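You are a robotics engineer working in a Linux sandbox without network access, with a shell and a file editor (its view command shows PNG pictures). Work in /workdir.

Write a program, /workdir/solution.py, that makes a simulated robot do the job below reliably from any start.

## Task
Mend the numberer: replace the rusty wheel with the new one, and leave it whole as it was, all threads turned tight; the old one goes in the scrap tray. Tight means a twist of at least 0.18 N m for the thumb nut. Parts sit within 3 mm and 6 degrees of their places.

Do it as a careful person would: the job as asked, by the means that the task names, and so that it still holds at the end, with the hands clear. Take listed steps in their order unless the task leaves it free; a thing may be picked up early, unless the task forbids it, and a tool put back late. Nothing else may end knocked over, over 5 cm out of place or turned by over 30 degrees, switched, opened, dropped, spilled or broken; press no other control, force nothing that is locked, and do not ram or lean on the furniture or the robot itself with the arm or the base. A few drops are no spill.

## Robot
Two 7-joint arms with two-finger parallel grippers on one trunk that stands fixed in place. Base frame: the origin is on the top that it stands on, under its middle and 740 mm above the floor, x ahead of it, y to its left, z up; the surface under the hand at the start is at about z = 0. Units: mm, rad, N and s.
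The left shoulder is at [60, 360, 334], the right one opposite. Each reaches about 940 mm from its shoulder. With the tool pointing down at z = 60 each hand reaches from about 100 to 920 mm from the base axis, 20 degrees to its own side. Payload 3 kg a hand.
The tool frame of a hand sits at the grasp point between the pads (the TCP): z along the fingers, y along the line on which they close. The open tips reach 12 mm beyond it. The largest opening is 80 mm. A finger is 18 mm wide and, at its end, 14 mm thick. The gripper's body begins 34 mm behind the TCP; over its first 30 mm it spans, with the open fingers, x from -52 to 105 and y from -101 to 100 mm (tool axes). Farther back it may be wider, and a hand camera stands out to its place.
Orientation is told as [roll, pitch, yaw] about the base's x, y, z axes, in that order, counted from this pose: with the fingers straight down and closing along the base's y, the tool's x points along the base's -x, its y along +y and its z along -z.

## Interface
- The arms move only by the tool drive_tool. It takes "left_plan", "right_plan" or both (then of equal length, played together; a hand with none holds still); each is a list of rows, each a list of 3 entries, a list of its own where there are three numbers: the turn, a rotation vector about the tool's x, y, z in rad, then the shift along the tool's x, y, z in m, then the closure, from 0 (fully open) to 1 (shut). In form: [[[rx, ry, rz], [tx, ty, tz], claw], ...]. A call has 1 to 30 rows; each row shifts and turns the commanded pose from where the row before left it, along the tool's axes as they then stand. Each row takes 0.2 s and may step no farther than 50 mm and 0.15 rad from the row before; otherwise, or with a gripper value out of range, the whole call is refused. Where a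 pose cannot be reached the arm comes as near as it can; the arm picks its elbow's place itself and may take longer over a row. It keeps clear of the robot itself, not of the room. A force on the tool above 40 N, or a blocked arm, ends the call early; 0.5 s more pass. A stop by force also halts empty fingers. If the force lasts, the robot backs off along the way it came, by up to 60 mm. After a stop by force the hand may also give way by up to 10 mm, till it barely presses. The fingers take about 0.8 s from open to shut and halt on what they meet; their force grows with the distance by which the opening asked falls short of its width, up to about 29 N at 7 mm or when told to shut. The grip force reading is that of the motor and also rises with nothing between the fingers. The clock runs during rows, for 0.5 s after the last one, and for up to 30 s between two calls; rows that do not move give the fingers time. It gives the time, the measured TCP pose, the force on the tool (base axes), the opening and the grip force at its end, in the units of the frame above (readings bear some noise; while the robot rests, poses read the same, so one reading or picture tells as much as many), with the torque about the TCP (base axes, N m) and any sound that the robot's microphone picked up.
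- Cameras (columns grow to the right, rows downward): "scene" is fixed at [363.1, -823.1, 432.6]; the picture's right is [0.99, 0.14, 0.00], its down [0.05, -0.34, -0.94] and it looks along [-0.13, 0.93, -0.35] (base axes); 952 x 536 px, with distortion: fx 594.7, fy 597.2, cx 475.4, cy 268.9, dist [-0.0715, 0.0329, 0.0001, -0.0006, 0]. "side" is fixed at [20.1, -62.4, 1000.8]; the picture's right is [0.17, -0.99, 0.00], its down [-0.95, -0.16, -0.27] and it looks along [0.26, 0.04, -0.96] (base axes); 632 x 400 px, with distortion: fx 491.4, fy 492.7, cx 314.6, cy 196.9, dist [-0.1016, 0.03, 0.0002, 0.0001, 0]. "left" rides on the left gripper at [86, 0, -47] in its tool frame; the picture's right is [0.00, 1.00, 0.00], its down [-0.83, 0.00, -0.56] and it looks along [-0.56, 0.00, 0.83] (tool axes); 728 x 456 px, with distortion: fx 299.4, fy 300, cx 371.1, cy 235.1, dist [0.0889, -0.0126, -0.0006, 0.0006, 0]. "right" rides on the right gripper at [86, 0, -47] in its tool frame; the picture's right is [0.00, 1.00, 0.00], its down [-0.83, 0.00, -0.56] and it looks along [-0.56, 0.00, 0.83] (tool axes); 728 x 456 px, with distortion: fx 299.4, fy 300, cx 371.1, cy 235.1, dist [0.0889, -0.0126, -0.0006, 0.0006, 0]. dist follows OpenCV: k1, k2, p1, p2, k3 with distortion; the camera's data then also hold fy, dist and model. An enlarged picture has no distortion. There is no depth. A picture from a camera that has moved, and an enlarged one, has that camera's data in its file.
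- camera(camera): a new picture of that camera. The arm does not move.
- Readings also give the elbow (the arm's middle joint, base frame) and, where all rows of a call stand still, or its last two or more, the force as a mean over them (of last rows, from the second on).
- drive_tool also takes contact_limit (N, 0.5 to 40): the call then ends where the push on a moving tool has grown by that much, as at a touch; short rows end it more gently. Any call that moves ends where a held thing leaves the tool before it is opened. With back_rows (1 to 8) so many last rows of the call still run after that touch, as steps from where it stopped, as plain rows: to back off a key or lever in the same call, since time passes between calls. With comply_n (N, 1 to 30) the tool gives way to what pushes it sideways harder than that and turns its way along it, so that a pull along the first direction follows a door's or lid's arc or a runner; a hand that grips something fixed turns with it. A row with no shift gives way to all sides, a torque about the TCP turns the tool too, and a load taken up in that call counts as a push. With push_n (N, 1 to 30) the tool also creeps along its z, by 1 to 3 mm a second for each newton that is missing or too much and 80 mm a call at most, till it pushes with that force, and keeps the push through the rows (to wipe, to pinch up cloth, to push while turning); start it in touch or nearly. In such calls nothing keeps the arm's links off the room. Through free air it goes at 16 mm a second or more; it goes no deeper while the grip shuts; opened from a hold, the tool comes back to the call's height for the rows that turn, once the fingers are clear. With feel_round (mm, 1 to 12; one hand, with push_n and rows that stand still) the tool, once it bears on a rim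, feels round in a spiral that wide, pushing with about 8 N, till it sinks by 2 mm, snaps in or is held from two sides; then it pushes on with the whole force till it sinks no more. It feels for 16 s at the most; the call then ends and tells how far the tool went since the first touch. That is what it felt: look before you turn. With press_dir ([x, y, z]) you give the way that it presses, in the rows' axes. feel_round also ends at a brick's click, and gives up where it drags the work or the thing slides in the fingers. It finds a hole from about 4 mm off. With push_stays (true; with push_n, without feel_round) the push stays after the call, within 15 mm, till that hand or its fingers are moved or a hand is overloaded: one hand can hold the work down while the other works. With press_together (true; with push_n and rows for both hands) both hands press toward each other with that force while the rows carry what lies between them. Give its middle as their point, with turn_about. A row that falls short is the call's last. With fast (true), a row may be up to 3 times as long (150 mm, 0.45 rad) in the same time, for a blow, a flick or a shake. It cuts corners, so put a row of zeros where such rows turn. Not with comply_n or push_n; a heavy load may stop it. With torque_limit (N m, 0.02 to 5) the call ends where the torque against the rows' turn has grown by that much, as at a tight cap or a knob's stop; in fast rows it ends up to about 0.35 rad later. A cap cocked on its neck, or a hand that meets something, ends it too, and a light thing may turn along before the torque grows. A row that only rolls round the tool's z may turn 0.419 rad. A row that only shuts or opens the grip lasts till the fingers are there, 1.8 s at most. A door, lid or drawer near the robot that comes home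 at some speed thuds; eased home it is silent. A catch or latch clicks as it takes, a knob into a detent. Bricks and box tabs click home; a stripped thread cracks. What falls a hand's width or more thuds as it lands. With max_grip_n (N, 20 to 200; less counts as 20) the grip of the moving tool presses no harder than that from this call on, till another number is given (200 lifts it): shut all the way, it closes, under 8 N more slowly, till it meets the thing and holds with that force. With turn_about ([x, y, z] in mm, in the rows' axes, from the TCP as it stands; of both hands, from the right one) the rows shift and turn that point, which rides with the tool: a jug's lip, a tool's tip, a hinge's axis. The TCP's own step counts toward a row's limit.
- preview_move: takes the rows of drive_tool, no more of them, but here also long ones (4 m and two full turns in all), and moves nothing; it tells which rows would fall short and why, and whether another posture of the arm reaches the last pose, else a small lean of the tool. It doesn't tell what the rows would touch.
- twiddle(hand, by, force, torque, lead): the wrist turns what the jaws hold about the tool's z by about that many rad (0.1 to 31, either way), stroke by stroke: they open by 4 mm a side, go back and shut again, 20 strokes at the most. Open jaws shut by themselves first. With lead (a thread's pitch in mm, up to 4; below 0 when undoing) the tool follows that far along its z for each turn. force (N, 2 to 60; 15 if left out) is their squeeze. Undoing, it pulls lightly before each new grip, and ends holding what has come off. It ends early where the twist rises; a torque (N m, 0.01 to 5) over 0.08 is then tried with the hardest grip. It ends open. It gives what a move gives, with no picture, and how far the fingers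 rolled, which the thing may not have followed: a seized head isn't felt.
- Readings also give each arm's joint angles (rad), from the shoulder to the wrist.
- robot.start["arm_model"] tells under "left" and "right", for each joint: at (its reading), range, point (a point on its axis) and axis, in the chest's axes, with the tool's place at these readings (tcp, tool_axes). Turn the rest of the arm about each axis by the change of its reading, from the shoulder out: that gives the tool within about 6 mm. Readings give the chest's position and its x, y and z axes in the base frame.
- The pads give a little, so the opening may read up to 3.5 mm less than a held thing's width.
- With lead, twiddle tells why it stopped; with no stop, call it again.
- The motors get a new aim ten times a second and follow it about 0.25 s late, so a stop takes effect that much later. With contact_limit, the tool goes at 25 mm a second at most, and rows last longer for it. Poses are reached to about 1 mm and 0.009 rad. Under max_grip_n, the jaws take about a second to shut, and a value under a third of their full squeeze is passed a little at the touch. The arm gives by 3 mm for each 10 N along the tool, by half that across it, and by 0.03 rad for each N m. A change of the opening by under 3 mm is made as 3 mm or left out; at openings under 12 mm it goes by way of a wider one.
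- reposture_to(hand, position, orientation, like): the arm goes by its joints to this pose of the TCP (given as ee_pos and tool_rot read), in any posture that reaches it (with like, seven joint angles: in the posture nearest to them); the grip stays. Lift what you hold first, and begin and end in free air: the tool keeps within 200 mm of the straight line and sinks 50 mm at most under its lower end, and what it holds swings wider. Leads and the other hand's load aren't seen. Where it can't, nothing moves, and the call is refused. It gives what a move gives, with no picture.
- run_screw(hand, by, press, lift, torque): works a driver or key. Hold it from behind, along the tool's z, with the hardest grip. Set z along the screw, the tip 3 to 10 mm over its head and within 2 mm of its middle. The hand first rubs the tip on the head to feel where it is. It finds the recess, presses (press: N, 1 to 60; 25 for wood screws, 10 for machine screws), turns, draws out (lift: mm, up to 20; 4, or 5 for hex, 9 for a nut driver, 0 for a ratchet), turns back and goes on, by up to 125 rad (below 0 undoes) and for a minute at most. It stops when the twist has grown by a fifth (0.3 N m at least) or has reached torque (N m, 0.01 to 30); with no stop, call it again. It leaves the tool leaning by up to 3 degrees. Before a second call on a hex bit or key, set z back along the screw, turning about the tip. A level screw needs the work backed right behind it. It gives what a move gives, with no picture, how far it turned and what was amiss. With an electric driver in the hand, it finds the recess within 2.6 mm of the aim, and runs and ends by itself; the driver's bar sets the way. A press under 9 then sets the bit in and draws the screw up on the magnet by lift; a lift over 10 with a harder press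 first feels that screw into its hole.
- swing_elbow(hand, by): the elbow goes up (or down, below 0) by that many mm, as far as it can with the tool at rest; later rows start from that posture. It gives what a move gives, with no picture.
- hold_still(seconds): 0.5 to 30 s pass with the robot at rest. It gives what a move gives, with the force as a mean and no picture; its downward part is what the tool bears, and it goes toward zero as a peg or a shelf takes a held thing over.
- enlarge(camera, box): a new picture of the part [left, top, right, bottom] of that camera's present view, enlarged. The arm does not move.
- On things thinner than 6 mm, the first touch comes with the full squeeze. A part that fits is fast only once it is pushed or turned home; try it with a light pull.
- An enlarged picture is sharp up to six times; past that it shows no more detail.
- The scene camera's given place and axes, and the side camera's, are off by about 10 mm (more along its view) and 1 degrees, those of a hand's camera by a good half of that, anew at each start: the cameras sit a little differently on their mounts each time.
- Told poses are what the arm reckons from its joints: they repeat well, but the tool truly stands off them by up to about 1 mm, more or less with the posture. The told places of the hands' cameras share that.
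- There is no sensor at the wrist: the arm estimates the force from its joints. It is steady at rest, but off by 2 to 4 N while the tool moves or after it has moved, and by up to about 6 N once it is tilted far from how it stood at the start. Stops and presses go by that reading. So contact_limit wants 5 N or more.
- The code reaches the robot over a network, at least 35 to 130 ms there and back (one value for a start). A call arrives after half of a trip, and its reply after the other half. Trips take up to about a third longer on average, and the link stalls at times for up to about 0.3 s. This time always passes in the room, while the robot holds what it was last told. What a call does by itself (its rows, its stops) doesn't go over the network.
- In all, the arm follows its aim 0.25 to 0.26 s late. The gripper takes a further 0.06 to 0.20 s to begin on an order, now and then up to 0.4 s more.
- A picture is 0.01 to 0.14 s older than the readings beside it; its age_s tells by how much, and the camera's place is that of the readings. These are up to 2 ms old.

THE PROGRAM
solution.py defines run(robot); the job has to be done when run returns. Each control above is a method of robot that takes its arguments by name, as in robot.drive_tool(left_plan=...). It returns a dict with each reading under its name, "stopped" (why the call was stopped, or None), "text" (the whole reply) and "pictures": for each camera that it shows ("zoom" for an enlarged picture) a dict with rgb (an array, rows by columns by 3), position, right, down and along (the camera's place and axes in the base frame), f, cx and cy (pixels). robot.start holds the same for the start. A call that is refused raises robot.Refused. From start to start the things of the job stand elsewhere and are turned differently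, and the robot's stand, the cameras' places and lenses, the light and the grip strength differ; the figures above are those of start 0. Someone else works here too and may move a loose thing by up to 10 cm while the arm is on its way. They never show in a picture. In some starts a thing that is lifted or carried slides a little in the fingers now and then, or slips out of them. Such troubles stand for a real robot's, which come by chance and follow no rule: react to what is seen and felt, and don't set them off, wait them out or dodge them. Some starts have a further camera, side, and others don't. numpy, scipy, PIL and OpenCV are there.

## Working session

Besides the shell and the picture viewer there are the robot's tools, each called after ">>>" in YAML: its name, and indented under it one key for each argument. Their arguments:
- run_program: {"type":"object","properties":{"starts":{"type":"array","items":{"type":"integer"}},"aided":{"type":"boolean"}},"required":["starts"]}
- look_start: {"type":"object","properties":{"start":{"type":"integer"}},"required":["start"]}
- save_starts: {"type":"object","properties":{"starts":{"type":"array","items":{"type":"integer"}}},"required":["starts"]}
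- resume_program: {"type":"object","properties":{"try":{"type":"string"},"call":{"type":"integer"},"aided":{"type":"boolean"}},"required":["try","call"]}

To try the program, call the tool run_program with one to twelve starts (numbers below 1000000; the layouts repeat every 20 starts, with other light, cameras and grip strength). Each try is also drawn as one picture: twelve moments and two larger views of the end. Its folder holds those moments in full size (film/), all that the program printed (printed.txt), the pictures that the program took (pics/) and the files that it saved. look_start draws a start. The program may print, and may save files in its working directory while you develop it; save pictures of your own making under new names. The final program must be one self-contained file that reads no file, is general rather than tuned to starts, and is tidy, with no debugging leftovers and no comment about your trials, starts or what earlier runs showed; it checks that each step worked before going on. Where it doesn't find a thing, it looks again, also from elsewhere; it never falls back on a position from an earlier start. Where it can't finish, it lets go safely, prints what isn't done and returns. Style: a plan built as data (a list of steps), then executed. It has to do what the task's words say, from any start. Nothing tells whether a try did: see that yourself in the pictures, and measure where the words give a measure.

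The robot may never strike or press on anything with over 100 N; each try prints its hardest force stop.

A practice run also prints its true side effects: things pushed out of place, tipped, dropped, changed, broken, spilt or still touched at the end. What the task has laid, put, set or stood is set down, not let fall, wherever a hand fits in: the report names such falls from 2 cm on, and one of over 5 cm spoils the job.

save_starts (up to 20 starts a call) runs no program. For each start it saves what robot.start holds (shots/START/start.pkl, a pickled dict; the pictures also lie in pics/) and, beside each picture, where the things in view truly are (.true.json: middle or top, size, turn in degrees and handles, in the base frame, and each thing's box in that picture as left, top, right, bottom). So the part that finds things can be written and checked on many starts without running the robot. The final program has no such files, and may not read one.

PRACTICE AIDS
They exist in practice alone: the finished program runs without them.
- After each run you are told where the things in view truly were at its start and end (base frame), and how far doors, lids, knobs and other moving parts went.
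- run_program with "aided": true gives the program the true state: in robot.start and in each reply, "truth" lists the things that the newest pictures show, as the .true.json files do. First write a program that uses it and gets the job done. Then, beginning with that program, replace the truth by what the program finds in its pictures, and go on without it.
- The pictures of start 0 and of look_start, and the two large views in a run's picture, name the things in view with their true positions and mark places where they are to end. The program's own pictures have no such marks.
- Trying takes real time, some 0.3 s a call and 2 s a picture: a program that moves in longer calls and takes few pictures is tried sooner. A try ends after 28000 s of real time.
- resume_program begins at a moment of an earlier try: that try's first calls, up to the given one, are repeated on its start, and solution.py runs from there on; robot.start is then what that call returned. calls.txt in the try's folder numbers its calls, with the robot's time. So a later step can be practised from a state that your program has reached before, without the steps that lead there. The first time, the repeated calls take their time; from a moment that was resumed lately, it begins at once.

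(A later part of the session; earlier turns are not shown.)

```bash
cd /workdir/dev; cat src/d_vision.py | cut -c1-170; ls /workdir/runs | tail -15; cat mv.py
```

```text
# ---------------------------------------------------------------- pictures

TABLE_CELL = 3
TABLE = np.stack(np.meshgrid(np.arange(90.0, 700, TABLE_CELL), np.arange(-480.0, 480, TABLE_CELL), 6.0), -1)[:, :, 0]


class View:
    """An undistorted picture of the hand's camera, with the hand as it stood."""

    def __init__(self, picture, hand_pose, width, mount):
        self.picture, self.rgb = picture, picture["rgb"]
        self.told = np.column_stack([picture[axis] for axis in ("right", "down", "along")])
        self.told_position = np.array(picture["position"], float)
        self.f, self.centre = picture["f"], np.array([picture["cx"], picture["cy"]])
        self.size = np.array(self.rgb.shape[1::-1])
        self.mount = mount           # shift (mm) and turn (mrad) of the camera from its told place
        self.hand_pose, self.width = hand_pose, width
        self.fingers = ([block(low, high, 2) for low, high in finger_boxes(width)], hand_pose)
        self.smooth = cv2.GaussianBlur(16 * np.sqrt(self.rgb.astype(np.float32) + 8), (0, 0), 1.0)
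        gx, gy = (cv2.Sobel(self.smooth, -1, *order, scale=1 / 8) for order in ((1, 0), (0, 1)))
        xx, yy, xy = ((a * b).mean(2) for a, b in ((gx, gx), (gy, gy), (gx, gy)))
        self.grain = np.dstack([xx - yy, 2 * xy]) / (xx + yy + 2.0 ** 2)[..., None]
        self.busy = (xx + yy) / (xx + yy + 4.0 ** 2)

    def silhouette(self, mask):
        """The same view, showing nothing but the mask."""
        rgb = np.dstack([mask.astype(np.uint8) * 200] * 3)
        return View({**self.picture, "rgb": rgb}, self.hand_pose, self.width, self.mount)

    def camera(self, mount=None):
        mount = self.mount if mount is None else mount
        return (self.told_position + self.told @ mount[:3],
                self.told @ Rotation.from_rotvec(mount[3:] / 1000).as_matrix())

    @property
    def eye(self):
        return self.camera()[0]

    def project(self, points, mount=None):
        eye, axes = self.camera(mount)
        local = (np.asarray(points, float) - eye) @ axes
        return self.centre + self.f * local[..., :2] / np.maximum(local[..., 2:], 1)

    def rays(self, pixels):
        flat = (np.asarray(pixels, float) - self.centre) / self.f
        return np.concatenate([flat, np.ones_like(flat[..., :1])], -1) @ self.camera()[1].T

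    def scale(self, point):
        """Pixels per mm at that point."""
        return self.f / ((point - self.eye) @ self.camera()[1][:, 2])

    def shows(self, points, others=()):
        """Which points lie in the picture, hidden neither by the fingers nor by the others."""
        pixels = self.project(points)
        shown = ((pixels > 3) & (pixels < self.size - 4)).all(1)
        for shape, place in (self.fingers, *others):
            back = inverse(place)
            local, eye = carry(back, points), carry(back, self.eye)
            for solid in shape:
                shown &= ~solid.hides(local, eye)
        return shown

    def edges(self, shape, place, others=()):
        """The points and directions of the shape's edges that show, in the shape's frame."""
        eye = carry(inverse(place), self.eye)
        points, tangents = map(np.vstack, zip(*(solid.edges(eye) for solid in shape)))
        shown = self.shows(carry(place, points), [*others, (shape, place)] if shape[1:] else others)
        return points[shown], tangents[shown]

    def trace(self, place, points, tangents):
        """Those edges in the picture: pixels and unit normals."""
        pixels = self.project(carry(place, points))
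        along = self.project(carry(place, points + 0.1 * tangents)) - pixels
        along /= np.linalg.norm(along, axis=1, keepdims=True) + 1e-9
        return pixels, along[:, ::-1] * [1, -1]

    def nearest_edges(self, pixels, normals, reach):
        """Where the picture has an edge within reach along each normal, and whether it has one."""
        steps = np.arange(-reach - 1, reach + 2.0)
        across = normals[:, ::-1] * [1, -1]
        profile = np.mean([sample(self.smooth, (pixels + s * across)[:, None] + steps[:, None] * normals[:, None])
                           for s in (-2, 0, 2)], 0)
        slope = np.linalg.norm(profile[:, 2:] - profile[:, :-2], axis=-1)
        steps = steps[1:-1]
        peak = np.zeros_like(slope, bool)
        peak[:, 1:-1] = (slope[:, 1:-1] >= slope[:, :-2]) & (slope[:, 1:-1] > slope[:, 2:])
        best = (peak * np.sqrt(slope) * np.exp(-0.7 * (steps / reach) ** 2)).argmax(1).clip(1, len(steps) - 2)
        rows = np.arange(len(best))
        a, b, c = (slope[rows, best + k] for k in (-1, 0, 1))
        offset = steps[best] + np.clip((a - c) / np.minimum(2 * (a - 2 * b + c), -1e-6), -1, 1)
        return pixels + offset[:, None] * normals, peak[rows, best] & (b > 5)

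    def agreement(self, shape, place, others=()):
        """For each edge point that shows, how well (up to 1) the picture has such an edge."""
        pixels, normals = self.trace(place, *self.edges(shape, place, others))
        if not len(pixels):
            return np.zeros(0)
        found, there = self.nearest_edges(pixels, normals, 3)
        return there * (sample(self.grain, found) * doubled(normals)).sum(1).clip(0)

    def slide(self, shape, place, radius, others=()):
        """Shift the shape in its own plane by up to radius, to where it fits best: (score, new place)."""
        points, tangents = self.edges(shape, place, others)
        if len(points) < 12:
            return 0.0, place
        pixels, normals = self.trace(place, points, tangents)
        middle = carry(place, points.mean(0))
        shrink = min(1.0, 1.6 / self.scale(middle))
        reach = int(radius * self.scale(middle) * shrink) + 1
        field = cv2.resize(self.grain, None, fx=shrink, fy=shrink, interpolation=cv2.INTER_AREA)
        field = np.pad(cv2.GaussianBlur(field, (0, 0), 0.8), ((reach + 1,) * 2, (reach + 1,) * 2, (0, 0)))
        scores = np.zeros((2 * reach + 1,) * 2)
        for (u, v), way in zip(((pixels + 0.5) * shrink).astype(int) + 1, doubled(normals)):
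            scores += field[v:v + 2 * reach + 1, u:u + 2 * reach + 1] @ way
        v, u = np.unravel_index(scores.argmax(), scores.shape)
        ray, up = self.rays(self.project(middle) + (np.array([u, v]) - reach) / shrink), matrix(place)[:3, 2]
        moved = self.eye + ray * ((middle - self.eye) @ up) / min(ray @ up, -1e-3)
        return scores.max() / len(points), place + pose(*(moved - middle))

    def match(self, shape, guesses, radius, spread, others=()):
        """The shape's best pose near any of the guesses, and the share of its edges seen there."""
        _, place = max((self.slide(shape, guess, radius, others) for guess in guesses), key=lambda fit: fit[0])
        extent = np.ptp(np.vstack([solid.points for solid in shape]), axis=0).max() * self.scale(place[:3])
        reaches = np.rint(np.geomspace(np.clip(0.04 * extent, 5, 16), 3, 5))
        place = settle(place, spread, lambda x: [(self, self.mount, shape, x, others)], [*reaches, 3])
        agreement = self.agreement(shape, place, others)
        unhidden = sum(len(solid.edges(carry(inverse(place), self.eye))[0]) for solid in shape)
        return place, agreement.sum() / max(len(agreement), 0.45 * unhidden)

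    def peaks(self, weights, size, others):
        """Places on the table, best first, where the picture's weights are high over size (mm)."""
        open_table = self.shows(TABLE.reshape(-1, 3), others).reshape(TABLE.shape[:2])
        level = sample(weights.astype(np.float32), self.project(TABLE))[..., 0] * open_table
        level = cv2.GaussianBlur(level, (0, 0), size / 3 / TABLE_CELL)
        top = (level == cv2.dilate(level, np.ones((size // TABLE_CELL,) * 2))) & (level > 0.1)
        return [pose(*TABLE[top][i, :2]) for i in np.argsort(-level[top])]

    def colours(self, points):
        return sample(self.rgb, self.project(points)).astype(float)


def sample(image, pixels):
    flat = pixels.reshape(-1, 1, 2).astype(np.float32)
    values = np.vstack([cv2.remap(image, flat[i:i + 30000], None, cv2.INTER_LINEAR, borderMode=cv2.BORDER_REPLICATE)
                        for i in range(0, len(flat), 30000)])
    return values.reshape(*pixels.shape[:-1], -1)


def doubled(normals):
    """Directions by twice their angle, so that opposite ones are the same."""
    return np.c_[normals[:, 0] ** 2 - normals[:, 1] ** 2, 2 * normals[:, 0] * normals[:, 1]]


def settle(x, spread, sightings, reaches):
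    """Fit the numbers x, known to about spread, so that shapes lie on the edges in pictures.

    sightings(x) lists (view, mount, shape, place, others). The search along the edges narrows
    through reaches, in pixels.
    """
    first, x, spread = np.array(x, float), np.array(x, float), np.array(spread, float)
    for reach in reaches:
        matches = []
        for view, mount, shape, place, others in sightings(x):
            view.mount = mount
            points, tangents = view.edges(shape, place, others)
            pixels, normals = view.trace(place, points, tangents)
            found, there = view.nearest_edges(pixels, normals, reach) if len(points) else (pixels, [])
            matches.append((points[there], found[there], normals[there]))

        def misses(x):
            return np.concatenate([
                ((view.project(carry(place, points), mount) - found) * normals).sum(1)
                for (view, mount, _, place, _), (points, found, normals) in zip(sightings(x), matches)])

        miss = misses(x)
        slopes = np.column_stack([(misses(x + 1e-3 * row) - miss) / 1e-3 for row in np.diag(spread)])
        step = np.zeros(len(x))
        for _ in range(8):
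            weights = 0.25 / (1 + ((miss + slopes @ step) / max(0.8, reach / 4)) ** 2)
            step = np.linalg.solve(slopes.T @ (slopes * weights[:, None]) + np.eye(len(x)),
                                   -slopes.T @ (weights * miss) - (x - first) / spread)
        x += step * spread
    return x




030_start12
030_start9
031_start12
031_start19
031_start9
032_start40
032_start41
032_start42
032_start43
032_start44
032_start45
032_start46
032_start47
032_start48
032_start49
import re,sys
run,t0,t1=sys.argv[1],float(sys.argv[2]),float(sys.argv[3]); on=False; last=None
for l in open('/workdir/runs/%s/moves.txt'%run):
    m=re.match(r'([\d.]+) (\w+) \[(.*?)\] \[(.*?)\] err \[(.*?)\] \[(.*?)\] F \[(.*?)\] w (\S+) E \[(.*?)\] Q \[(.*?)\](.*)',l)
    if m:
        on=t0<=float(m[1])<=t1
        if m[2]=='raise_elbow' and m[1]==last: continue
        last=m[1]
        if on: print(m[1],m[2][:5]+'R'*m[2].endswith('R'),m[3][1:4],' '.join('%.1f'%float(x) if i<3 else x for i,x in enumerate(m[4].split()) if i!=3 or abs(float(x))>.05),'| e',' '.join(m[5].split()),'F',m[7].replace(',',''),'w',m[8],'E',' '.join(m[9].split()).replace('.',''),'Q',' '.join(m[10].split()),' '.join(m[11].split())[:int(sys.argv[4]) if sys.argv[4:] else 110])
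    elif on and 'pic' not in l: print(' '.join(l.split())[:130])
```

```bash
cd /workdir/runs; ls 032_start49 | head -30; cat 032_start49/printed.txt; grep -n "STEP\|Again\|in_hand" 032_start49/out.txt | sed -n 1,80p | cut -c1-150
```

```text
calls.txt
film
film.png
moves.txt
out.txt
p000.pkl
p001.pkl
p002.pkl
p003.pkl
p004.pkl
p005.pkl
p006.pkl
p007.pkl
p008.pkl
p009.pkl
p010.pkl
p011.pkl
p012.pkl
p013.pkl
p014.pkl
p015.pkl
p016.pkl
p017.pkl
p018.pkl
p019.pkl
p020.pkl
p021.pkl
p022.pkl
p023.pkl
p024.pkl
Again, as the wheel 3 has left the fingers.
Done: the numberer is mended and the rusty wheel lies in the scrap tray.
1:STEP survey 7.9
7:STEP inspect 11.1
20:STEP locate ('new wheel', 'lost', '') 44.1
25:STEP lay_aside ('thumb nut', 'seated', '') 56.7
26:STEP locate ('thumb nut', 'seated', '') 56.7
27:STEP lift_off ('thumb nut', 'seated', '') 56.7
28:STEP twirl 68.5
30:STEP park ('thumb nut', 'held', '') 259.2
31:   pic 13 in_hand
32:   in_hand True [ 0.22 -0.22  0.41  0.    0.09  0.  ] 
35:STEP lay_aside ('bridge', 'seated', '') 268.2
36:STEP locate ('bridge', 'seated', '') 268.2
37:STEP lift_off ('bridge', 'seated', '') 268.2
38:STEP park ('bridge', 'held', '') 279.1
39:   pic 15 in_hand
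40:   in_hand True [-0.23 -0.07  0.25  0.    0.34  0.  ] 
43:STEP lay_aside ('wheel 5', 'seated', '') 289.5
44:STEP locate ('wheel 5', 'seated', '') 289.5
45:STEP lift_off ('wheel 5', 'seated', '') 289.5
46:STEP park ('wheel 5', 'held', '') 306.7
47:   pic 17 in_hand
48:   in_hand True [-0.71  0.18  0.54 -0.51  0.27  0.18] 
51:STEP lay_aside ('wheel 4', 'seated', '') 316.9
52:STEP locate ('wheel 4', 'seated', '') 316.9
53:STEP lift_off ('wheel 4', 'seated', '') 316.9
54:STEP park ('wheel 4', 'held', '') 330.4
55:   pic 19 in_hand
56:   in_hand True [-0.82  0.29  0.39 -0.35  0.19  0.13] 
59:STEP scrap ('wheel 3', 'seated', '') 342.0
60:STEP locate ('wheel 3', 'seated', '') 342.0
61:STEP lift_off ('wheel 3', 'seated', '') 342.0
64:   pic 22 in_hand
65:   in_hand True [ 1.28 -0.18 -2.11  2.2  -1.16 -0.81] 
66:Again, as the wheel 3 has left the fingers.
67:STEP back_off 366.8
68:STEP scrap ('wheel 3', 'lost', '') 369.1
69:STEP locate ('wheel 3', 'lost', '') 369.1
91:STEP fit ('new wheel', 'loose', 'unread') 380.8
92:STEP locate ('new wheel', 'loose', 'unread') 380.8
93:STEP pick ('new wheel', 'loose', 'unread') 380.8
96:STEP park ('new wheel', 'held', 'unread') 401.8
97:   pic 34 in_hand
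99:   in_hand True [ 0.29  0.34  0.09 -0.79  0.57 -0.  ] 
102:STEP pick ('new wheel', 'loose', '') 418.4
105:   pic 37 in_hand
106:   in_hand True [-0.34 -0.06  0.65 -0.38  0.2   0.14] 
107:STEP slip_on ('new wheel', 'held', '') 441.9
111:STEP fit ('wheel 4', 'loose', '') 454.9
112:STEP locate ('wheel 4', 'loose', '') 454.9
113:STEP pick ('wheel 4', 'loose', '') 454.9
116:   pic 40 in_hand
117:   in_hand True [-0.08 -0.01 -0.69  1.24 -0.66 -0.45] 
118:STEP slip_on ('wheel 4', 'held', '') 473.9
122:STEP fit ('wheel 5', 'loose', '') 485.2
123:STEP locate ('wheel 5', 'loose', '') 485.2
124:STEP pick ('wheel 5', 'loose', '') 485.2
127:   pic 43 in_hand
128:   in_hand True [-0.94 -0.02  0.28 -0.41  0.22  0.15] 
129:STEP slip_on ('wheel 5', 'held', '') 503.8
133:STEP fit ('bridge', 'loose', '') 513.6
134:STEP locate ('bridge', 'loose', '') 513.6
135:STEP pick ('bridge', 'loose', '') 513.6
138:   pic 46 in_hand
139:   in_hand True [ 0.48 -0.19 -3.48  0.    0.36  0.  ] 
140:STEP slip_on ('bridge', 'held', '') 534.2
144:STEP fit ('thumb nut', 'loose', '') 542.8
145:STEP locate ('thumb nut', 'loose', '') 542.8
146:STEP pick ('thumb nut', 'loose', '') 542.8
149:   pic 49 in_hand
150:   in_hand True [ 0.11 -0.08  0.22  0.06  0.1   0.  ] 
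151:STEP slip_on ('thumb nut', 'held', '') 557.1
153:STEP twirl 560.5
157:STEP tighten ('thumb nut', 'seated', '') 722.2
158:STEP fit ('thumb nut', 'seated', '') 722.2
159:STEP locate ('thumb nut', 'seated', '') 722.2
160:STEP twirl 727.5
```

```bash
cd /workdir/runs; cat 032_start43/printed.txt | cut -c1-300; grep -n "drag" 032_start43/moves.txt; cat 032_start48/printed.txt | cut -c1-250; cat 032_start46/printed.txt | cut -c1-250
```

```text
Again, as the wheel 4 has left the fingers.
Again, as the wheel 3 has left the fingers.
Again, as a move fell short.
Again, as the new wheel has left the fingers.
Again, as the new wheel has left the fingers.
Again, as it found no way there; nothing moved.
Again, as it found no way there; nothing moved.
Again, as it found no way there; nothing moved.
Again, as it found no way there; nothing moved.
Again, as it found no way there; nothing moved.
Not done, as it found no way there; nothing moved: put on the new wheel; put on the wheel 4; put on the wheel 5; put on the bridge; put on the thumb nut; tighten the thumb nut
257:# STEP drag ('new wheel', 'loose', 'unread') 419.7
Again, as the bridge has left the fingers.
Again, as the new wheel is not where it was.
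Again, as the new wheel has left the fingers.
Again, as the bridge has left the fingers.
Again, as the fingers did not close on the bridge.
Done: the numberer is mended and the rusty wheel lies in the scrap tray.
Again, as the wheel 4 does not sit in its place.
Done: the numberer is mended and the rusty wheel lies in the scrap tray.
```

```bash
cd /workdir/dev; python mv.py 032_start49 340 382 160 | cut -c1-260; echo; python mv.py 032_start43 415 445 160 | cut -c1-260
```

```text
340.8 drive  186.6 -52.7 16.2 0.65 -0.94 | e 0.18 -0.07 -0.01 F 0.5 2.1 0.7 w 58.3 E 155 133 548 Q 1.16 0.6 0.06 2.11 0.15 1.07 0.15 
342.0 drive  186.6 -52.7 51.2 0.65 -0.94 | e -0.32 0.53 -0.21 F 0.4 3.2 -0.2 w 58.3 E 149 150 568 Q 1.15 0.52 0.06 2.14 0.15 1.13 0.16 
# fit [185.4 -50.68 0.21 -0. -0. -1.89] 0.87 from [185. -50. 0. -1.89]
# STEP scrap ('wheel 3', 'seated', '') 342.0
# STEP locate ('wheel 3', 'seated', '') 342.0
# STEP lift_off ('wheel 3', 'seated', '') 342.0
343.2 drive  186.6 -52.7 51.2 0.65 -0.94 | e -0.22 0.53 -0.31 F 0.5 3.1 -0.2 w 58.3 E 149 150 568 Q 1.15 0.52 0.06 2.14 0.15 1.13 0.16 
344.6 drive  186.6 -52.7 150.0 0.65 -0.94 | e 0.18 0.13 0.4 F 0.9 3.0 0.3 w 58.3 E 128 201 611 Q 1.13 0.3 0.08 2.15 0.14 1.32 0.18 
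345.7 repos  235.7 -59.0 150.0 0.66 -1.26 | e 0.22 -0.06 0.1 F 0.6 2.1 -0.1 w 58.3 E 134 183 598 Q 1.16 0.37 0.03 2.04 -0.05 1.38 -0.04 
346.7 repos  284.8 -65.4 150.0 0.66 -1.57 | e 0.65 0.06 0. F 1.1 2.7 -0.1 w 58.3 E 136 173 590 Q 1.19 0.41 -0.01 1.98 -0.24 1.37 -0.28 
347.8 repos  333.8 -71.7 150.0 0.66 -1.89 | e -0.22 -0.03 -0.6 F 1.2 2.9 0.0 w 58.3 E 142 171 588 Q 1.17 0.43 -0.02 1.97 -0.43 1.29 -0.5 
348.8 repos  382.9 -78.0 150.0 0.66 -2.2 | e 0.02 0.39 -0.7 F 0.4 2.7 1.0 w 58.3 E 153 178 588 Q 1.09 0.42 0.01 2. -0.64 1.15 -0.7 
349.9 drive  382.9 -78.0 90.1 0.66 -2.2 | e 0.02 -0.11 0.4 F 1.0 1.3 0.8 w 58.3 E 168 153 563 Q 1.09 0.54 0.01 1.98 -0.68 1.07 -0.63 
352.5 drive con 382.9 -78.0 70.1 0.66 -2.2 | e 0.72 0.39 -0.1 F 1.3 1.5 0.8 w 58.3 E 173 145 552 Q 1.09 0.58 0.01 1.97 -0.69 1.04 -0.61 
354.3 drive  382.9 -78.0 70.1 0.66 -2.2 | e 0.82 0.29 -0.1 F 1.5 1.5 0.9 w 44.3 E 173 145 552 Q 1.09 0.58 0.01 1.97 -0.69 1.04 -0.61 
356.5 drive  382.9 -78.0 131.1 0.66 -2.2 | e 0.22 0.39 -0.4 F 1.9 1.0 -0.4 w 44.3 E 159 171 581 Q 1.08 0.46 0.03 2. -0.66 1.13 -0.67 [([385.0, -75.0, 121.0], -90.0, 0)]
357.2 drive  382.9 -78.0 153.1 0.66 -2.2 | e -0.08 0.99 -1. F 1.1 2.1 -1.3 w 44.3 E 154 180 590 Q 1.07 0.41 0.03 2. -0.65 1.16 -0.69 [([384.0, -75.0, 142.0], -90.0, 0)]
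358.2 drive  382.9 -78.0 190.0 0.66 -2.2 | e 0.72 0.79 0.4 F 1.0 1.4 -0.4 w 44.3 E 146 196 603 Q 1.07 0.35 0.04 2. -0.63 1.22 -0.74 [([385.0, -75.0, 180.0], -90.0, 0)]
359.2 repos  379.5 -31.1 190.0 0.66 -1.88 | e 0.14 0.01 0.4 F 1.0 2.5 -1.7 w 44.3 E 149 207 608 Q 1.03 0.32 0.02 2.03 -0.49 1.32 -0.57 [([380.0, -29.0, 177.0], -72.0, 3)]
360.1 repos  376.0 15.8 190.0 0.66 -1.56 | e -0.03 -0.36 0.3 F -0.2 2.6 -2.1 w 44.3 E 153 223 616 Q 0.98 0.27 -0.02 2.08 -0.35 1.37 -0.42 [([376.0, 18.0, 177.0], -53.0, 4)]
361.1 repos  372.6 62.6 190.0 0.66 -1.24 | e -0.01 0.37 0.1 F 1.0 2.0 -0.7 w 44.3 E 154 244 625 Q 0.92 0.22 -0.06 2.15 -0.22 1.39 -0.27 [([372.0, 65.0, 177.0], -35.0, 4)]
362.1 repos  369.2 109.5 190.0 0.66 -0.92 | e -0.28 0.4 -0.2 F 0.6 2.2 -1.0 w 44.3 E 157 273 633 Q 0.71 0.15 0.02 2.24 -0.12 1.4 -0.12 [([368.0, 112.0, 177.0], -17.0, 4)]
363.1 repos  365.8 156.4 190.0 0.66 -0.6 | e 0.44 -0.27 0.4 F 0.5 2.9 -0.8 w 44.3 E 151 298 642 Q 0.63 0.09 -0.04 2.33 0. 1.38 -0.01 [([365.0, 158.0, 177.0], 2.0, 4)]
# find_tray [305.55 196.27 0. 0. -0. 1.89]
# in_hand True [ 1.28 -0.18 -2.11 2.2 -1.16 -0.81]
365.1 repos  334.6 176.7 190.0 0.53 -0.43 | e 0.22 0.61 0.2 F -0.5 2.0 -1.2 w 44.3 E 104 335 657 Q 0.61 -0.1 -0.06 2.55 0.07 1.22 0.09 [([335.0, 177.0, 177.0], 12.0, 11)]
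366.2 repos  303.4 197.0 190.0 0.4 -0.25 | e 0.1 0.6 -0.5 F 1.0 1.3 -2.3 w 43.9 E 45 367 660 Q 0.52 -0.3 0.01 2.77 0.13 1.07 0.19 [([305.0, 197.0, 173.0], 24.0, 21)]
366.8 drive  304.0 197.0 177.7 0.41 -0.25 | e 0. 0. 0. F 0.2 1.7 0.4 w 14.6 E 55 362 661 Q 0.52 -0.27 0.01 2.77 0.13 1.03 0.19 stopped in row 1 (left hand): the held thing left the tool; the commanded pose is now the measured one [('heard', 'thud')]
# Again, as the wheel 3 has left the fingers.
# STEP back_off 366.8
368.3 drive  304.0 197.0 177.7 0.41 -0.25 | e 0.1 -0.2 0.2 F -0.3 1.8 0.1 w 43.9 E 55 362 661 Q 0.52 -0.27 0.01 2.77 0.13 1.03 0.19 
369.1 drive  304.0 197.0 180.0 0.41 -0.25 | e 0. 0. -0.4 F -0.6 1.6 1.1 w 43.9 E 53 363 661 Q 0.52 -0.28 0.01 2.77 0.13 1.04 0.19 
# STEP scrap ('wheel 3', 'lost', '') 369.1
# STEP locate ('wheel 3', 'lost', '') 369.1
370.2 repos  324.2 128.8 180.0 0.43 -0.34 | e 0.04 -0.15 0.2 F -0.1 2.0 0.7 w 43.9 E 99 326 656 Q 0.58 -0.1 0.08 2.58 0.15 1.08 0.22 
371.3 repos  344.3 60.7 180.0 0.45 -0.43 | e -0.32 -0.11 -0.1 F 0.7 2.3 0.5 w 43.9 E 140 289 642 Q 0.62 0.08 0.13 2.36 0.15 1.15 0.24 
372.5 repos  364.5 -7.4 180.0 0.48 -0.51 | e -0.17 -0.06 -0.1 F -0.8 2.7 -0.3 w 43.9 E 170 244 619 Q 0.79 0.26 0.03 2.11 0.14 1.24 0.24 
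373.8 repos  384.6 -75.6 180.0 0.5 -0.6 | e -0.43 0.09 -0.1 F 1.1 1.7 0.3 w 43.9 E 195 198 583 Q 0.87 0.45 0.02 1.81 0.13 1.37 0.23 
374.5 drive  384.6 -75.6 165.0 0.5 -0.6 | e -0.13 -0.01 0. F 0.2 2.3 0.9 w 43.9 E 199 194 578 Q 0.87 0.47 0.02 1.82 0.13 1.34 0.22 
# fit [382.24 -74.56 46.94 -0.03 -0.08 3.35] 0.0 from [384.63 -75.59 54. 3.14]
# fit [380.24 -73.67 92.02 -0.01 -0.02 3.45] 0.0 from [384.63 -75.59 90. 3.14]
376.5 drive  384.6 -75.6 165.0 0.5 -0.6 | e -0.23 0.09 0. F 0.2 2.4 0.7 w 80.0 E 199 194 578 Q 0.87 0.47 0.02 1.82 0.13 1.34 0.22 
378.7 drive  384.6 -75.6 400.0 0.5 -0.6 | e -0.33 0.29 0.8 F 0.7 2.5 -0.7 w 80.0 E 169 234 615 Q 0.83 0.28 0.05 1.49 0.13 1.86 0.29 
379.8 repos  392.3 -72.8 400.0 0.45 -0.3 | e 0.48 0.69 -0.4 F -0.1 1.8 0.2 w 80.0 E 161 252 625 Q 0.81 0.21 0.01 1.58 0.22 1.74 0.53 
380.8 repos  400.0 -70.0 400.0 0.4 0. | e -0.3 0. -0.3 F 0.7 0.7 0.1 w 80.0 E 148 270 636 Q 0.81 0.14 -0.01 1.7 0.28 1.6 0.76 
# find_tray [311.82 197.86 0. 0. 0. 1.92]
# fit [ 338.26 -217.32 -0. 0. -0. 0.32] 0.0 from [ 327. -201. 0. 0.]
# fit [294.48 118.52 -0. 0. -0. 0.31] 0.0 from [306. 108. 0. 0.]
# fit [375.67 168.42 0.01 0. -0. 0.3 ] 0.12 from [399. 192. 0. 0.]
# fit [ 294.99 -219.85 -0. 0. -0. 0.61] 0.16 from [ 288. -201. 0. 0.]
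# fit [364.81 157.3 0. -0. 0. 0.49] 0.07 from [372. 132. 0. 0.]
# fit [125.84 352.02 0. -0. -0. 0.5 ] 0.0 from [144. 366. 0. 0.]
# fit [402.11 -74.76 17.5 -0. -0. -0. ] 0.0 from [402.63 -75.61 17.5 -0. ]
# fit [343.43 186.2 3.97 0. 0. 2.33] 0.73 OVER from [311.82 197.86 4. 1.92]
# STEP fit ('new wheel', 'loose', 'unread') 380.8
# STEP locate ('new wheel', 'loose', 'unread') 380.8

415.2 drive  467.1 200.9 27.2 0.41 -0.5 | e 0.92 -0.53 2.42 F 0.9 0.9 0.8 w 53.6 E 260 279 579 Q 0.39 0.47 0. 2.29 -0.06 0.79 -0.07 
416.4 drive  467.1 200.9 62.2 0.41 -0.5 | e 0.42 -0.03 0.42 F 2.8 0.5 1.0 w 53.6 E 240 287 596 Q 0.38 0.38 0. 2.3 -0.06 0.86 -0.07 
# fit [467.57 200.32 4.03 -0. -0. -1.45] 0.76 from [468.59 198.71 4. -1.47]
418.2 drive  467.1 200.9 190.0 0.41 -0.5 | e 0.02 -0.13 0.5 F 2.3 1.7 0.0 w 53.6 E 166 317 640 Q 0.38 0.1 0.01 2.29 -0.05 1.15 -0.09 
419.7 repos  527.0 158.6 190.0 0.6 -0.6 | e -0.57 -0.24 -0.7 F 3.7 1.9 -0.8 w 53.6 E 244 277 591 Q 0.41 0.41 0.04 1.85 -0.1 1.48 -0.11 
# find_tray [467.6 199.09 0. 0. -0. 1.54]
# STEP fit ('new wheel', 'loose', 'unread') 419.7
# STEP locate ('new wheel', 'loose', 'unread') 419.7
# STEP drag ('new wheel', 'loose', 'unread') 419.7
423.2 drive  527.0 158.6 190.0 0.6 -0.6 | e -0.57 -0.04 -0.5 F 3.7 1.9 -0.7 w 0.0 E 244 277 591 Q 0.41 0.41 0.04 1.85 -0.1 1.47 -0.11 
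424.3 repos  521.7 112.4 190.0 0.48 -0.98 | e -0.58 0.17 -0.4 F 3.6 -0.3 0.0 w 0.0 E 220 262 602 Q 0.54 0.36 0.02 1.93 -0.2 1.31 -0.32 
425.3 repos  516.4 66.2 190.0 0.36 -1.35 | e 0.1 -0.02 -0.3 F 2.3 1.4 0.6 w 0.0 E 202 256 609 Q 0.62 0.31 0.02 2. -0.27 1.12 -0.56 
426.5 repos  511.1 20.0 190.0 0.24 -1.73 | e -0.61 -0.3 0.2 F 2.1 1.4 0.7 w 0.0 E 191 252 613 Q 0.68 0.29 0.02 2.05 -0.26 0.94 -0.86 
427.8 repos  505.8 -26.2 190.0 0.12 -2.1 | e -0.42 0.51 0.2 F 2.0 2.1 0.1 w 0.0 E 192 244 610 Q 0.7 0.31 0.04 2.04 -0.18 0.82 -1.24 
429.1 repos  500.5 -72.4 190.0 0. -2.48 | e -0.34 0.12 0.4 F 2.4 1.2 -0.4 w 0.0 E 199 228 598 Q 0.74 0.37 0.04 1.95 -0.02 0.83 -1.69 
430.7 drive  500.5 -72.4 65.1 0. -2.48 | e -0.34 -0.58 0.19 F 2.2 0.4 0.5 w 0.0 E 242 192 546 Q 0.73 0.61 0.05 1.95 -0.05 0.59 -1.67 
431.4 drive  500.5 -72.4 40.1 0. -2.48 | e 0.56 0.02 -0.31 F 3.3 -0.2 0.2 w 0.0 E 249 182 532 Q 0.75 0.66 0.03 1.93 -0.04 0.55 -1.68 
434.0 drive con 500.5 -72.4 24.3 0. -2.48 | e -0.14 -0.18 -0.04 F 1.6 1.2 1.6 w 0.0 E 254 177 523 Q 0.74 0.7 0.03 1.92 -0.04 0.52 -1.68 stopped in row 10 (left hand): the force on the tool changed by as much as was asked; the commanded pose now lies on the row
436.0 drive pus 500.5 -42.4 24.3 0. -2.48 | e 0.56 -1.98 -0.14 F -0.1 -1.7 8.8 w 0.0 E 255 190 533 Q 0.7 0.66 0.04 2. -0.04 0.47 -1.71 
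437.5 drive  501.1 -44.4 74.2 0. -2.48 | e -0.5 2.5 -4. F -0.6 1.7 -1.0 w 0.0 E 239 206 560 Q 0.69 0.55 0.04 2.04 -0.05 0.56 -1.71 
# Again, as a move fell short.
# STEP back_off 437.5
438.9 drive  500.6 -41.9 70.2 0. -2.48 | e 0.1 -0.1 -0.1 F -0.4 1.6 -0.8 w 43.6 E 239 206 560 Q 0.69 0.55 0.04 2.04 -0.05 0.56 -1.71 
441.6 drive  500.6 -41.9 180.0 0. -2.48 | e -0.3 -0.3 0. F 1.6 1.1 -0.2 w 43.6 E 199 243 605 Q 0.67 0.34 0.08 2.04 -0.04 0.77 -1.72 
# STEP fit ('new wheel', 'lost', 'unread') 441.6
# STEP locate ('new wheel', 'lost', 'unread') 441.6
443.0 drive  500.6 -41.9 180.0 0. -2.48 | e -0.2 -0.3 0. F 1.7 1.1 0.0 w 79.6 E 199 243 605 Q 0.67 0.34 0.08 2.04 -0.04 0.77 -1.72 
```

```bash
cd /workdir/dev; grep -n "Again" ../runs/032_start48/moves.txt ../runs/032_start46/moves.txt; grep -n -i "force" ../runs/032_start48/moves.txt | cut -c1-420
```

```text
../runs/032_start48/moves.txt:113:# Again, as the bridge has left the fingers.
../runs/032_start48/moves.txt:241:# Again, as the new wheel is not where it was.
../runs/032_start48/moves.txt:280:# Again, as the new wheel has left the fingers.
../runs/032_start48/moves.txt:453:# Again, as the bridge has left the fingers.
../runs/032_start48/moves.txt:486:# Again, as the fingers did not close on the bridge.
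../runs/032_start46/moves.txt:318:# Again, as the wheel 4 does not sit in its place.
76:147.3 twiddle ['by', 'force', 'lead'] [285.   -75.   120.1   -0.02   0.     0.7 ] err [0. 0. 0.] [0. 0. 0.] F [0.5, -1.1, 0.5] w 45.1 E [136. 236. 626.] Q [ 0.94  0.21  0.15  2.45 -0.08  0.47  1.85]  [('head pan, tilt', [0.082, 1.124]), ('fingers rolled', -16.406), ('strokes', 6)] 
77:209.2 twiddle ['by', 'force', 'lead'] [285.4  -75.   122.4   -0.01   0.     0.54] err [0. 0. 0.] [0. 0. 0.] F [1.2, 0.0, -0.1] w 45.1 E [140. 239. 626.] Q [ 0.86  0.21  0.22  2.44 -0.1   0.49  1.7 ]  [('head pan, tilt', [0.082, 1.124]), ('fingers rolled', -12.392), ('strokes', 5)] 
78:254.4 twiddle ['by', 'force', 'lead'] [285.7  -74.6  128.9    0.    -0.01   0.54] err [0. 0. 0.] [0. 0. 0.] F [0.0, -1.0, -0.9] w 29.0 E [139. 243. 628.] Q [ 0.84  0.2   0.24  2.43 -0.1   0.53  1.71] it has come off its thread and is still held [('head pan, tilt', [0.082, 1.124]), ('fingers rolled', -9.425), ('strokes', 4)] 
158:329.5 drive ['contact_limit'] [258.51  98.1   16.64   0.     0.65  -2.2 ] err [-0.01 -0.4  -0.04] [ 4.  3. -1.] F [1.4, -0.9, 0.4] w 44.4 E [145. 190. 599.] Q [ 1.11  0.37 -0.    2.62 -0.94  0.73 -0.21] stopped in row 7 (left hand): the force on the tool changed by as much as was asked; the commanded pose now lies on the row's line, as far along as th [('head pan, tilt', [0.082, 1.124])] [([260.0, 99.0, 6.0], -90
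184:355.2 drive ['contact_limit'] [382.88  74.49  15.81   0.     0.65  -2.83] err [-0.18 -0.09 -0.01] [-2.  4.  2.] F [0.1, -1.3, 3.0] w 44.4 E [185. 192. 585.] Q [ 0.99  0.44 -0.17  2.48 -1.67  0.53 -0.36] stopped in row 8 (left hand): the force on the tool changed by as much as was asked; the commanded pose now lies on the row's line, as far along as th [('head pan, tilt', [0.082, 1.124])] [([385.0, 75.0, 6.0], -12
214:389.9 drive ['contact_limit'] [257.99 256.92  23.26   0.     0.51  -0.25] err [ 1.01 -0.32  0.04] [-2.  0.  1.] F [0.9, -1.8, -0.2] w 44.4 E [192. 298. 626.] Q [0.44 0.21 0.01 2.88 0.18 0.56 0.02] stopped in row 20 (left hand): the force on the tool changed by as much as was asked; the commanded pose now lies on the row's line, as far along as t [('head pan, tilt', [0.082, 1.124])] [([258.0, 257.0, 13.0], 22.0, 8
333:512.2 drive ['contact_limit'] [ 260.   -225.35   13.85    0.      0.02   -4.71] err [ 0.   -0.05 -0.05] [ 0. -4. -3.] F [0.4, -0.2, 0.0] w 44.4 E [160. 108. 516.] Q [ 1.17  0.72  0.07  1.92 -0.08  0.49 -3.42] stopped in row 8 (left hand): the force on the tool changed by as much as was asked; the commanded pose now lies on the row's line, as far along as th [('head pan, tilt', [0.082, 1.124])] [([260.0, -225.0, 6
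398:586.6 drive ['contact_limit'] [283.11 -77.5   81.91  -0.     0.65  -2.2 ] err [ 0.49  0.6  -0.01] [ 0. -2. -1.] F [1.4, 0.1, 1.1] w 44.4 E [126. 153. 578.] Q [ 1.27  0.47 -0.01  2.12 -0.59  1.05 -0.51] stopped in row 26 (left hand): the force on the tool changed by as much as was asked; the commanded pose now lies on the row's line, as far along as t [('head pan, tilt', [0.082, 1.124])] [([285.0, -75.0, 60.0], -9
428:614.9 drive ['contact_limit'] [283.06 -77.66  95.02  -0.     0.64  -2.2 ] err [ 0.24  0.06 -0.02] [ 2.  5. -1.] F [2.3, 0.1, 2.4] w 44.3 E [124. 160. 584.] Q [ 1.26  0.44 -0.01  2.13 -0.59  1.07 -0.52] stopped in row 20 (left hand): the force on the tool changed by as much as was asked; the commanded pose now lies on the row's line, as far along as t [('head pan, tilt', [0.082, 1.124])] [([285.0, -75.0, 72.0], -9
485:667.5 drive [] [ 374.8  -290.3    13.     -0.      0.      0.12] err [0. 0. 0.] [0. 0. 0.] F [1.4, -1.6, 0.4] w 40.2 E [198.  84. 440.] Q [ 1.1   0.98  0.02  1.39 -0.02  0.76  1.25] stopped in row 1 (left hand): the force on the tool passed its limit at 40 N (the readings are from after the stop); the commanded pose is now the mea [('head pan, tilt', [0.082, 1.124])] 
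548:729.6 drive ['contact_limit'] [285.07 -74.94 124.44   0.    -0.    -0.  ] err [ 0.23 -0.26 -0.04] [0. 0. 1.] F [0.7, 0.1, -1.2] w 28.7 E [128. 234. 627.] Q [ 1.06  0.2   0.04  2.44 -0.02  0.51  1.1 ] stopped in row 5 (left hand): the force on the tool changed by as much as was asked; the commanded pose now lies on the row's line, as far along as th [('head pan, tilt', [0.082, 1.124])] [([285.0, -75.0, 116.0], -97
551:794.1 twiddle ['by', 'force', 'lead', 'torque'] [285.2  -75.3  119.     0.     0.    -5.08] err [0. 0. 0.] [0. 0. 0.] F [1.0, -1.5, -0.1] w 44.9 E [253. 300. 591.] Q [-0.07  0.52  1.1   2.38 -0.79  0.67 -3.44]  [('head pan, tilt', [0.082, 1.124]), ('fingers rolled', 20.769), ('strokes', 7)] 
552:856.1 twiddle ['by', 'force', 'lead', 'torque'] [284.9  -74.6  115.7   -0.01  -0.    -5.09] err [0. 0. 0.] [0. 0. 0.] F [1.1, -0.4, 0.3] w 44.8 E [273. 311. 577.] Q [-0.13  0.6   1.16  2.37 -0.9   0.72 -3.38]  [('head pan, tilt', [0.082, 1.124]), ('fingers rolled', 15.708), ('strokes', 6)] 
553:879.3 twiddle ['by', 'force', 'lead', 'torque'] [285.1  -74.8  115.2    0.     0.01  -3.12] err [0. 0. 0.] [0. 0. 0.] F [0.9, -2.0, 0.1] w 44.3 E [206. 269. 611.] Q [ 0.19  0.35  0.85  2.41 -0.54  0.55 -1.65] the twist at the wrist rose to the torque asked for [('head pan, tilt', [0.082, 1.124]), ('fingers rolled', 1.117), ('strokes', 3)] 
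570:906.3 twiddle ['by', 'force', 'torque'] [285.4  -75.3  116.4   -0.    -0.    -0.26] err [0. 0. 0.] [0. 0. 0.] F [1.2, -2.4, -0.4] w 44.3 E [130. 228. 624.] Q [ 1.07  0.22  0.02  2.44 -0.01  0.48  0.85] the twist at the wrist rose to the torque asked for [('head pan, tilt', [0.082, 1.124]), ('fingers rolled', 0.192), ('strokes', 2)] 
```

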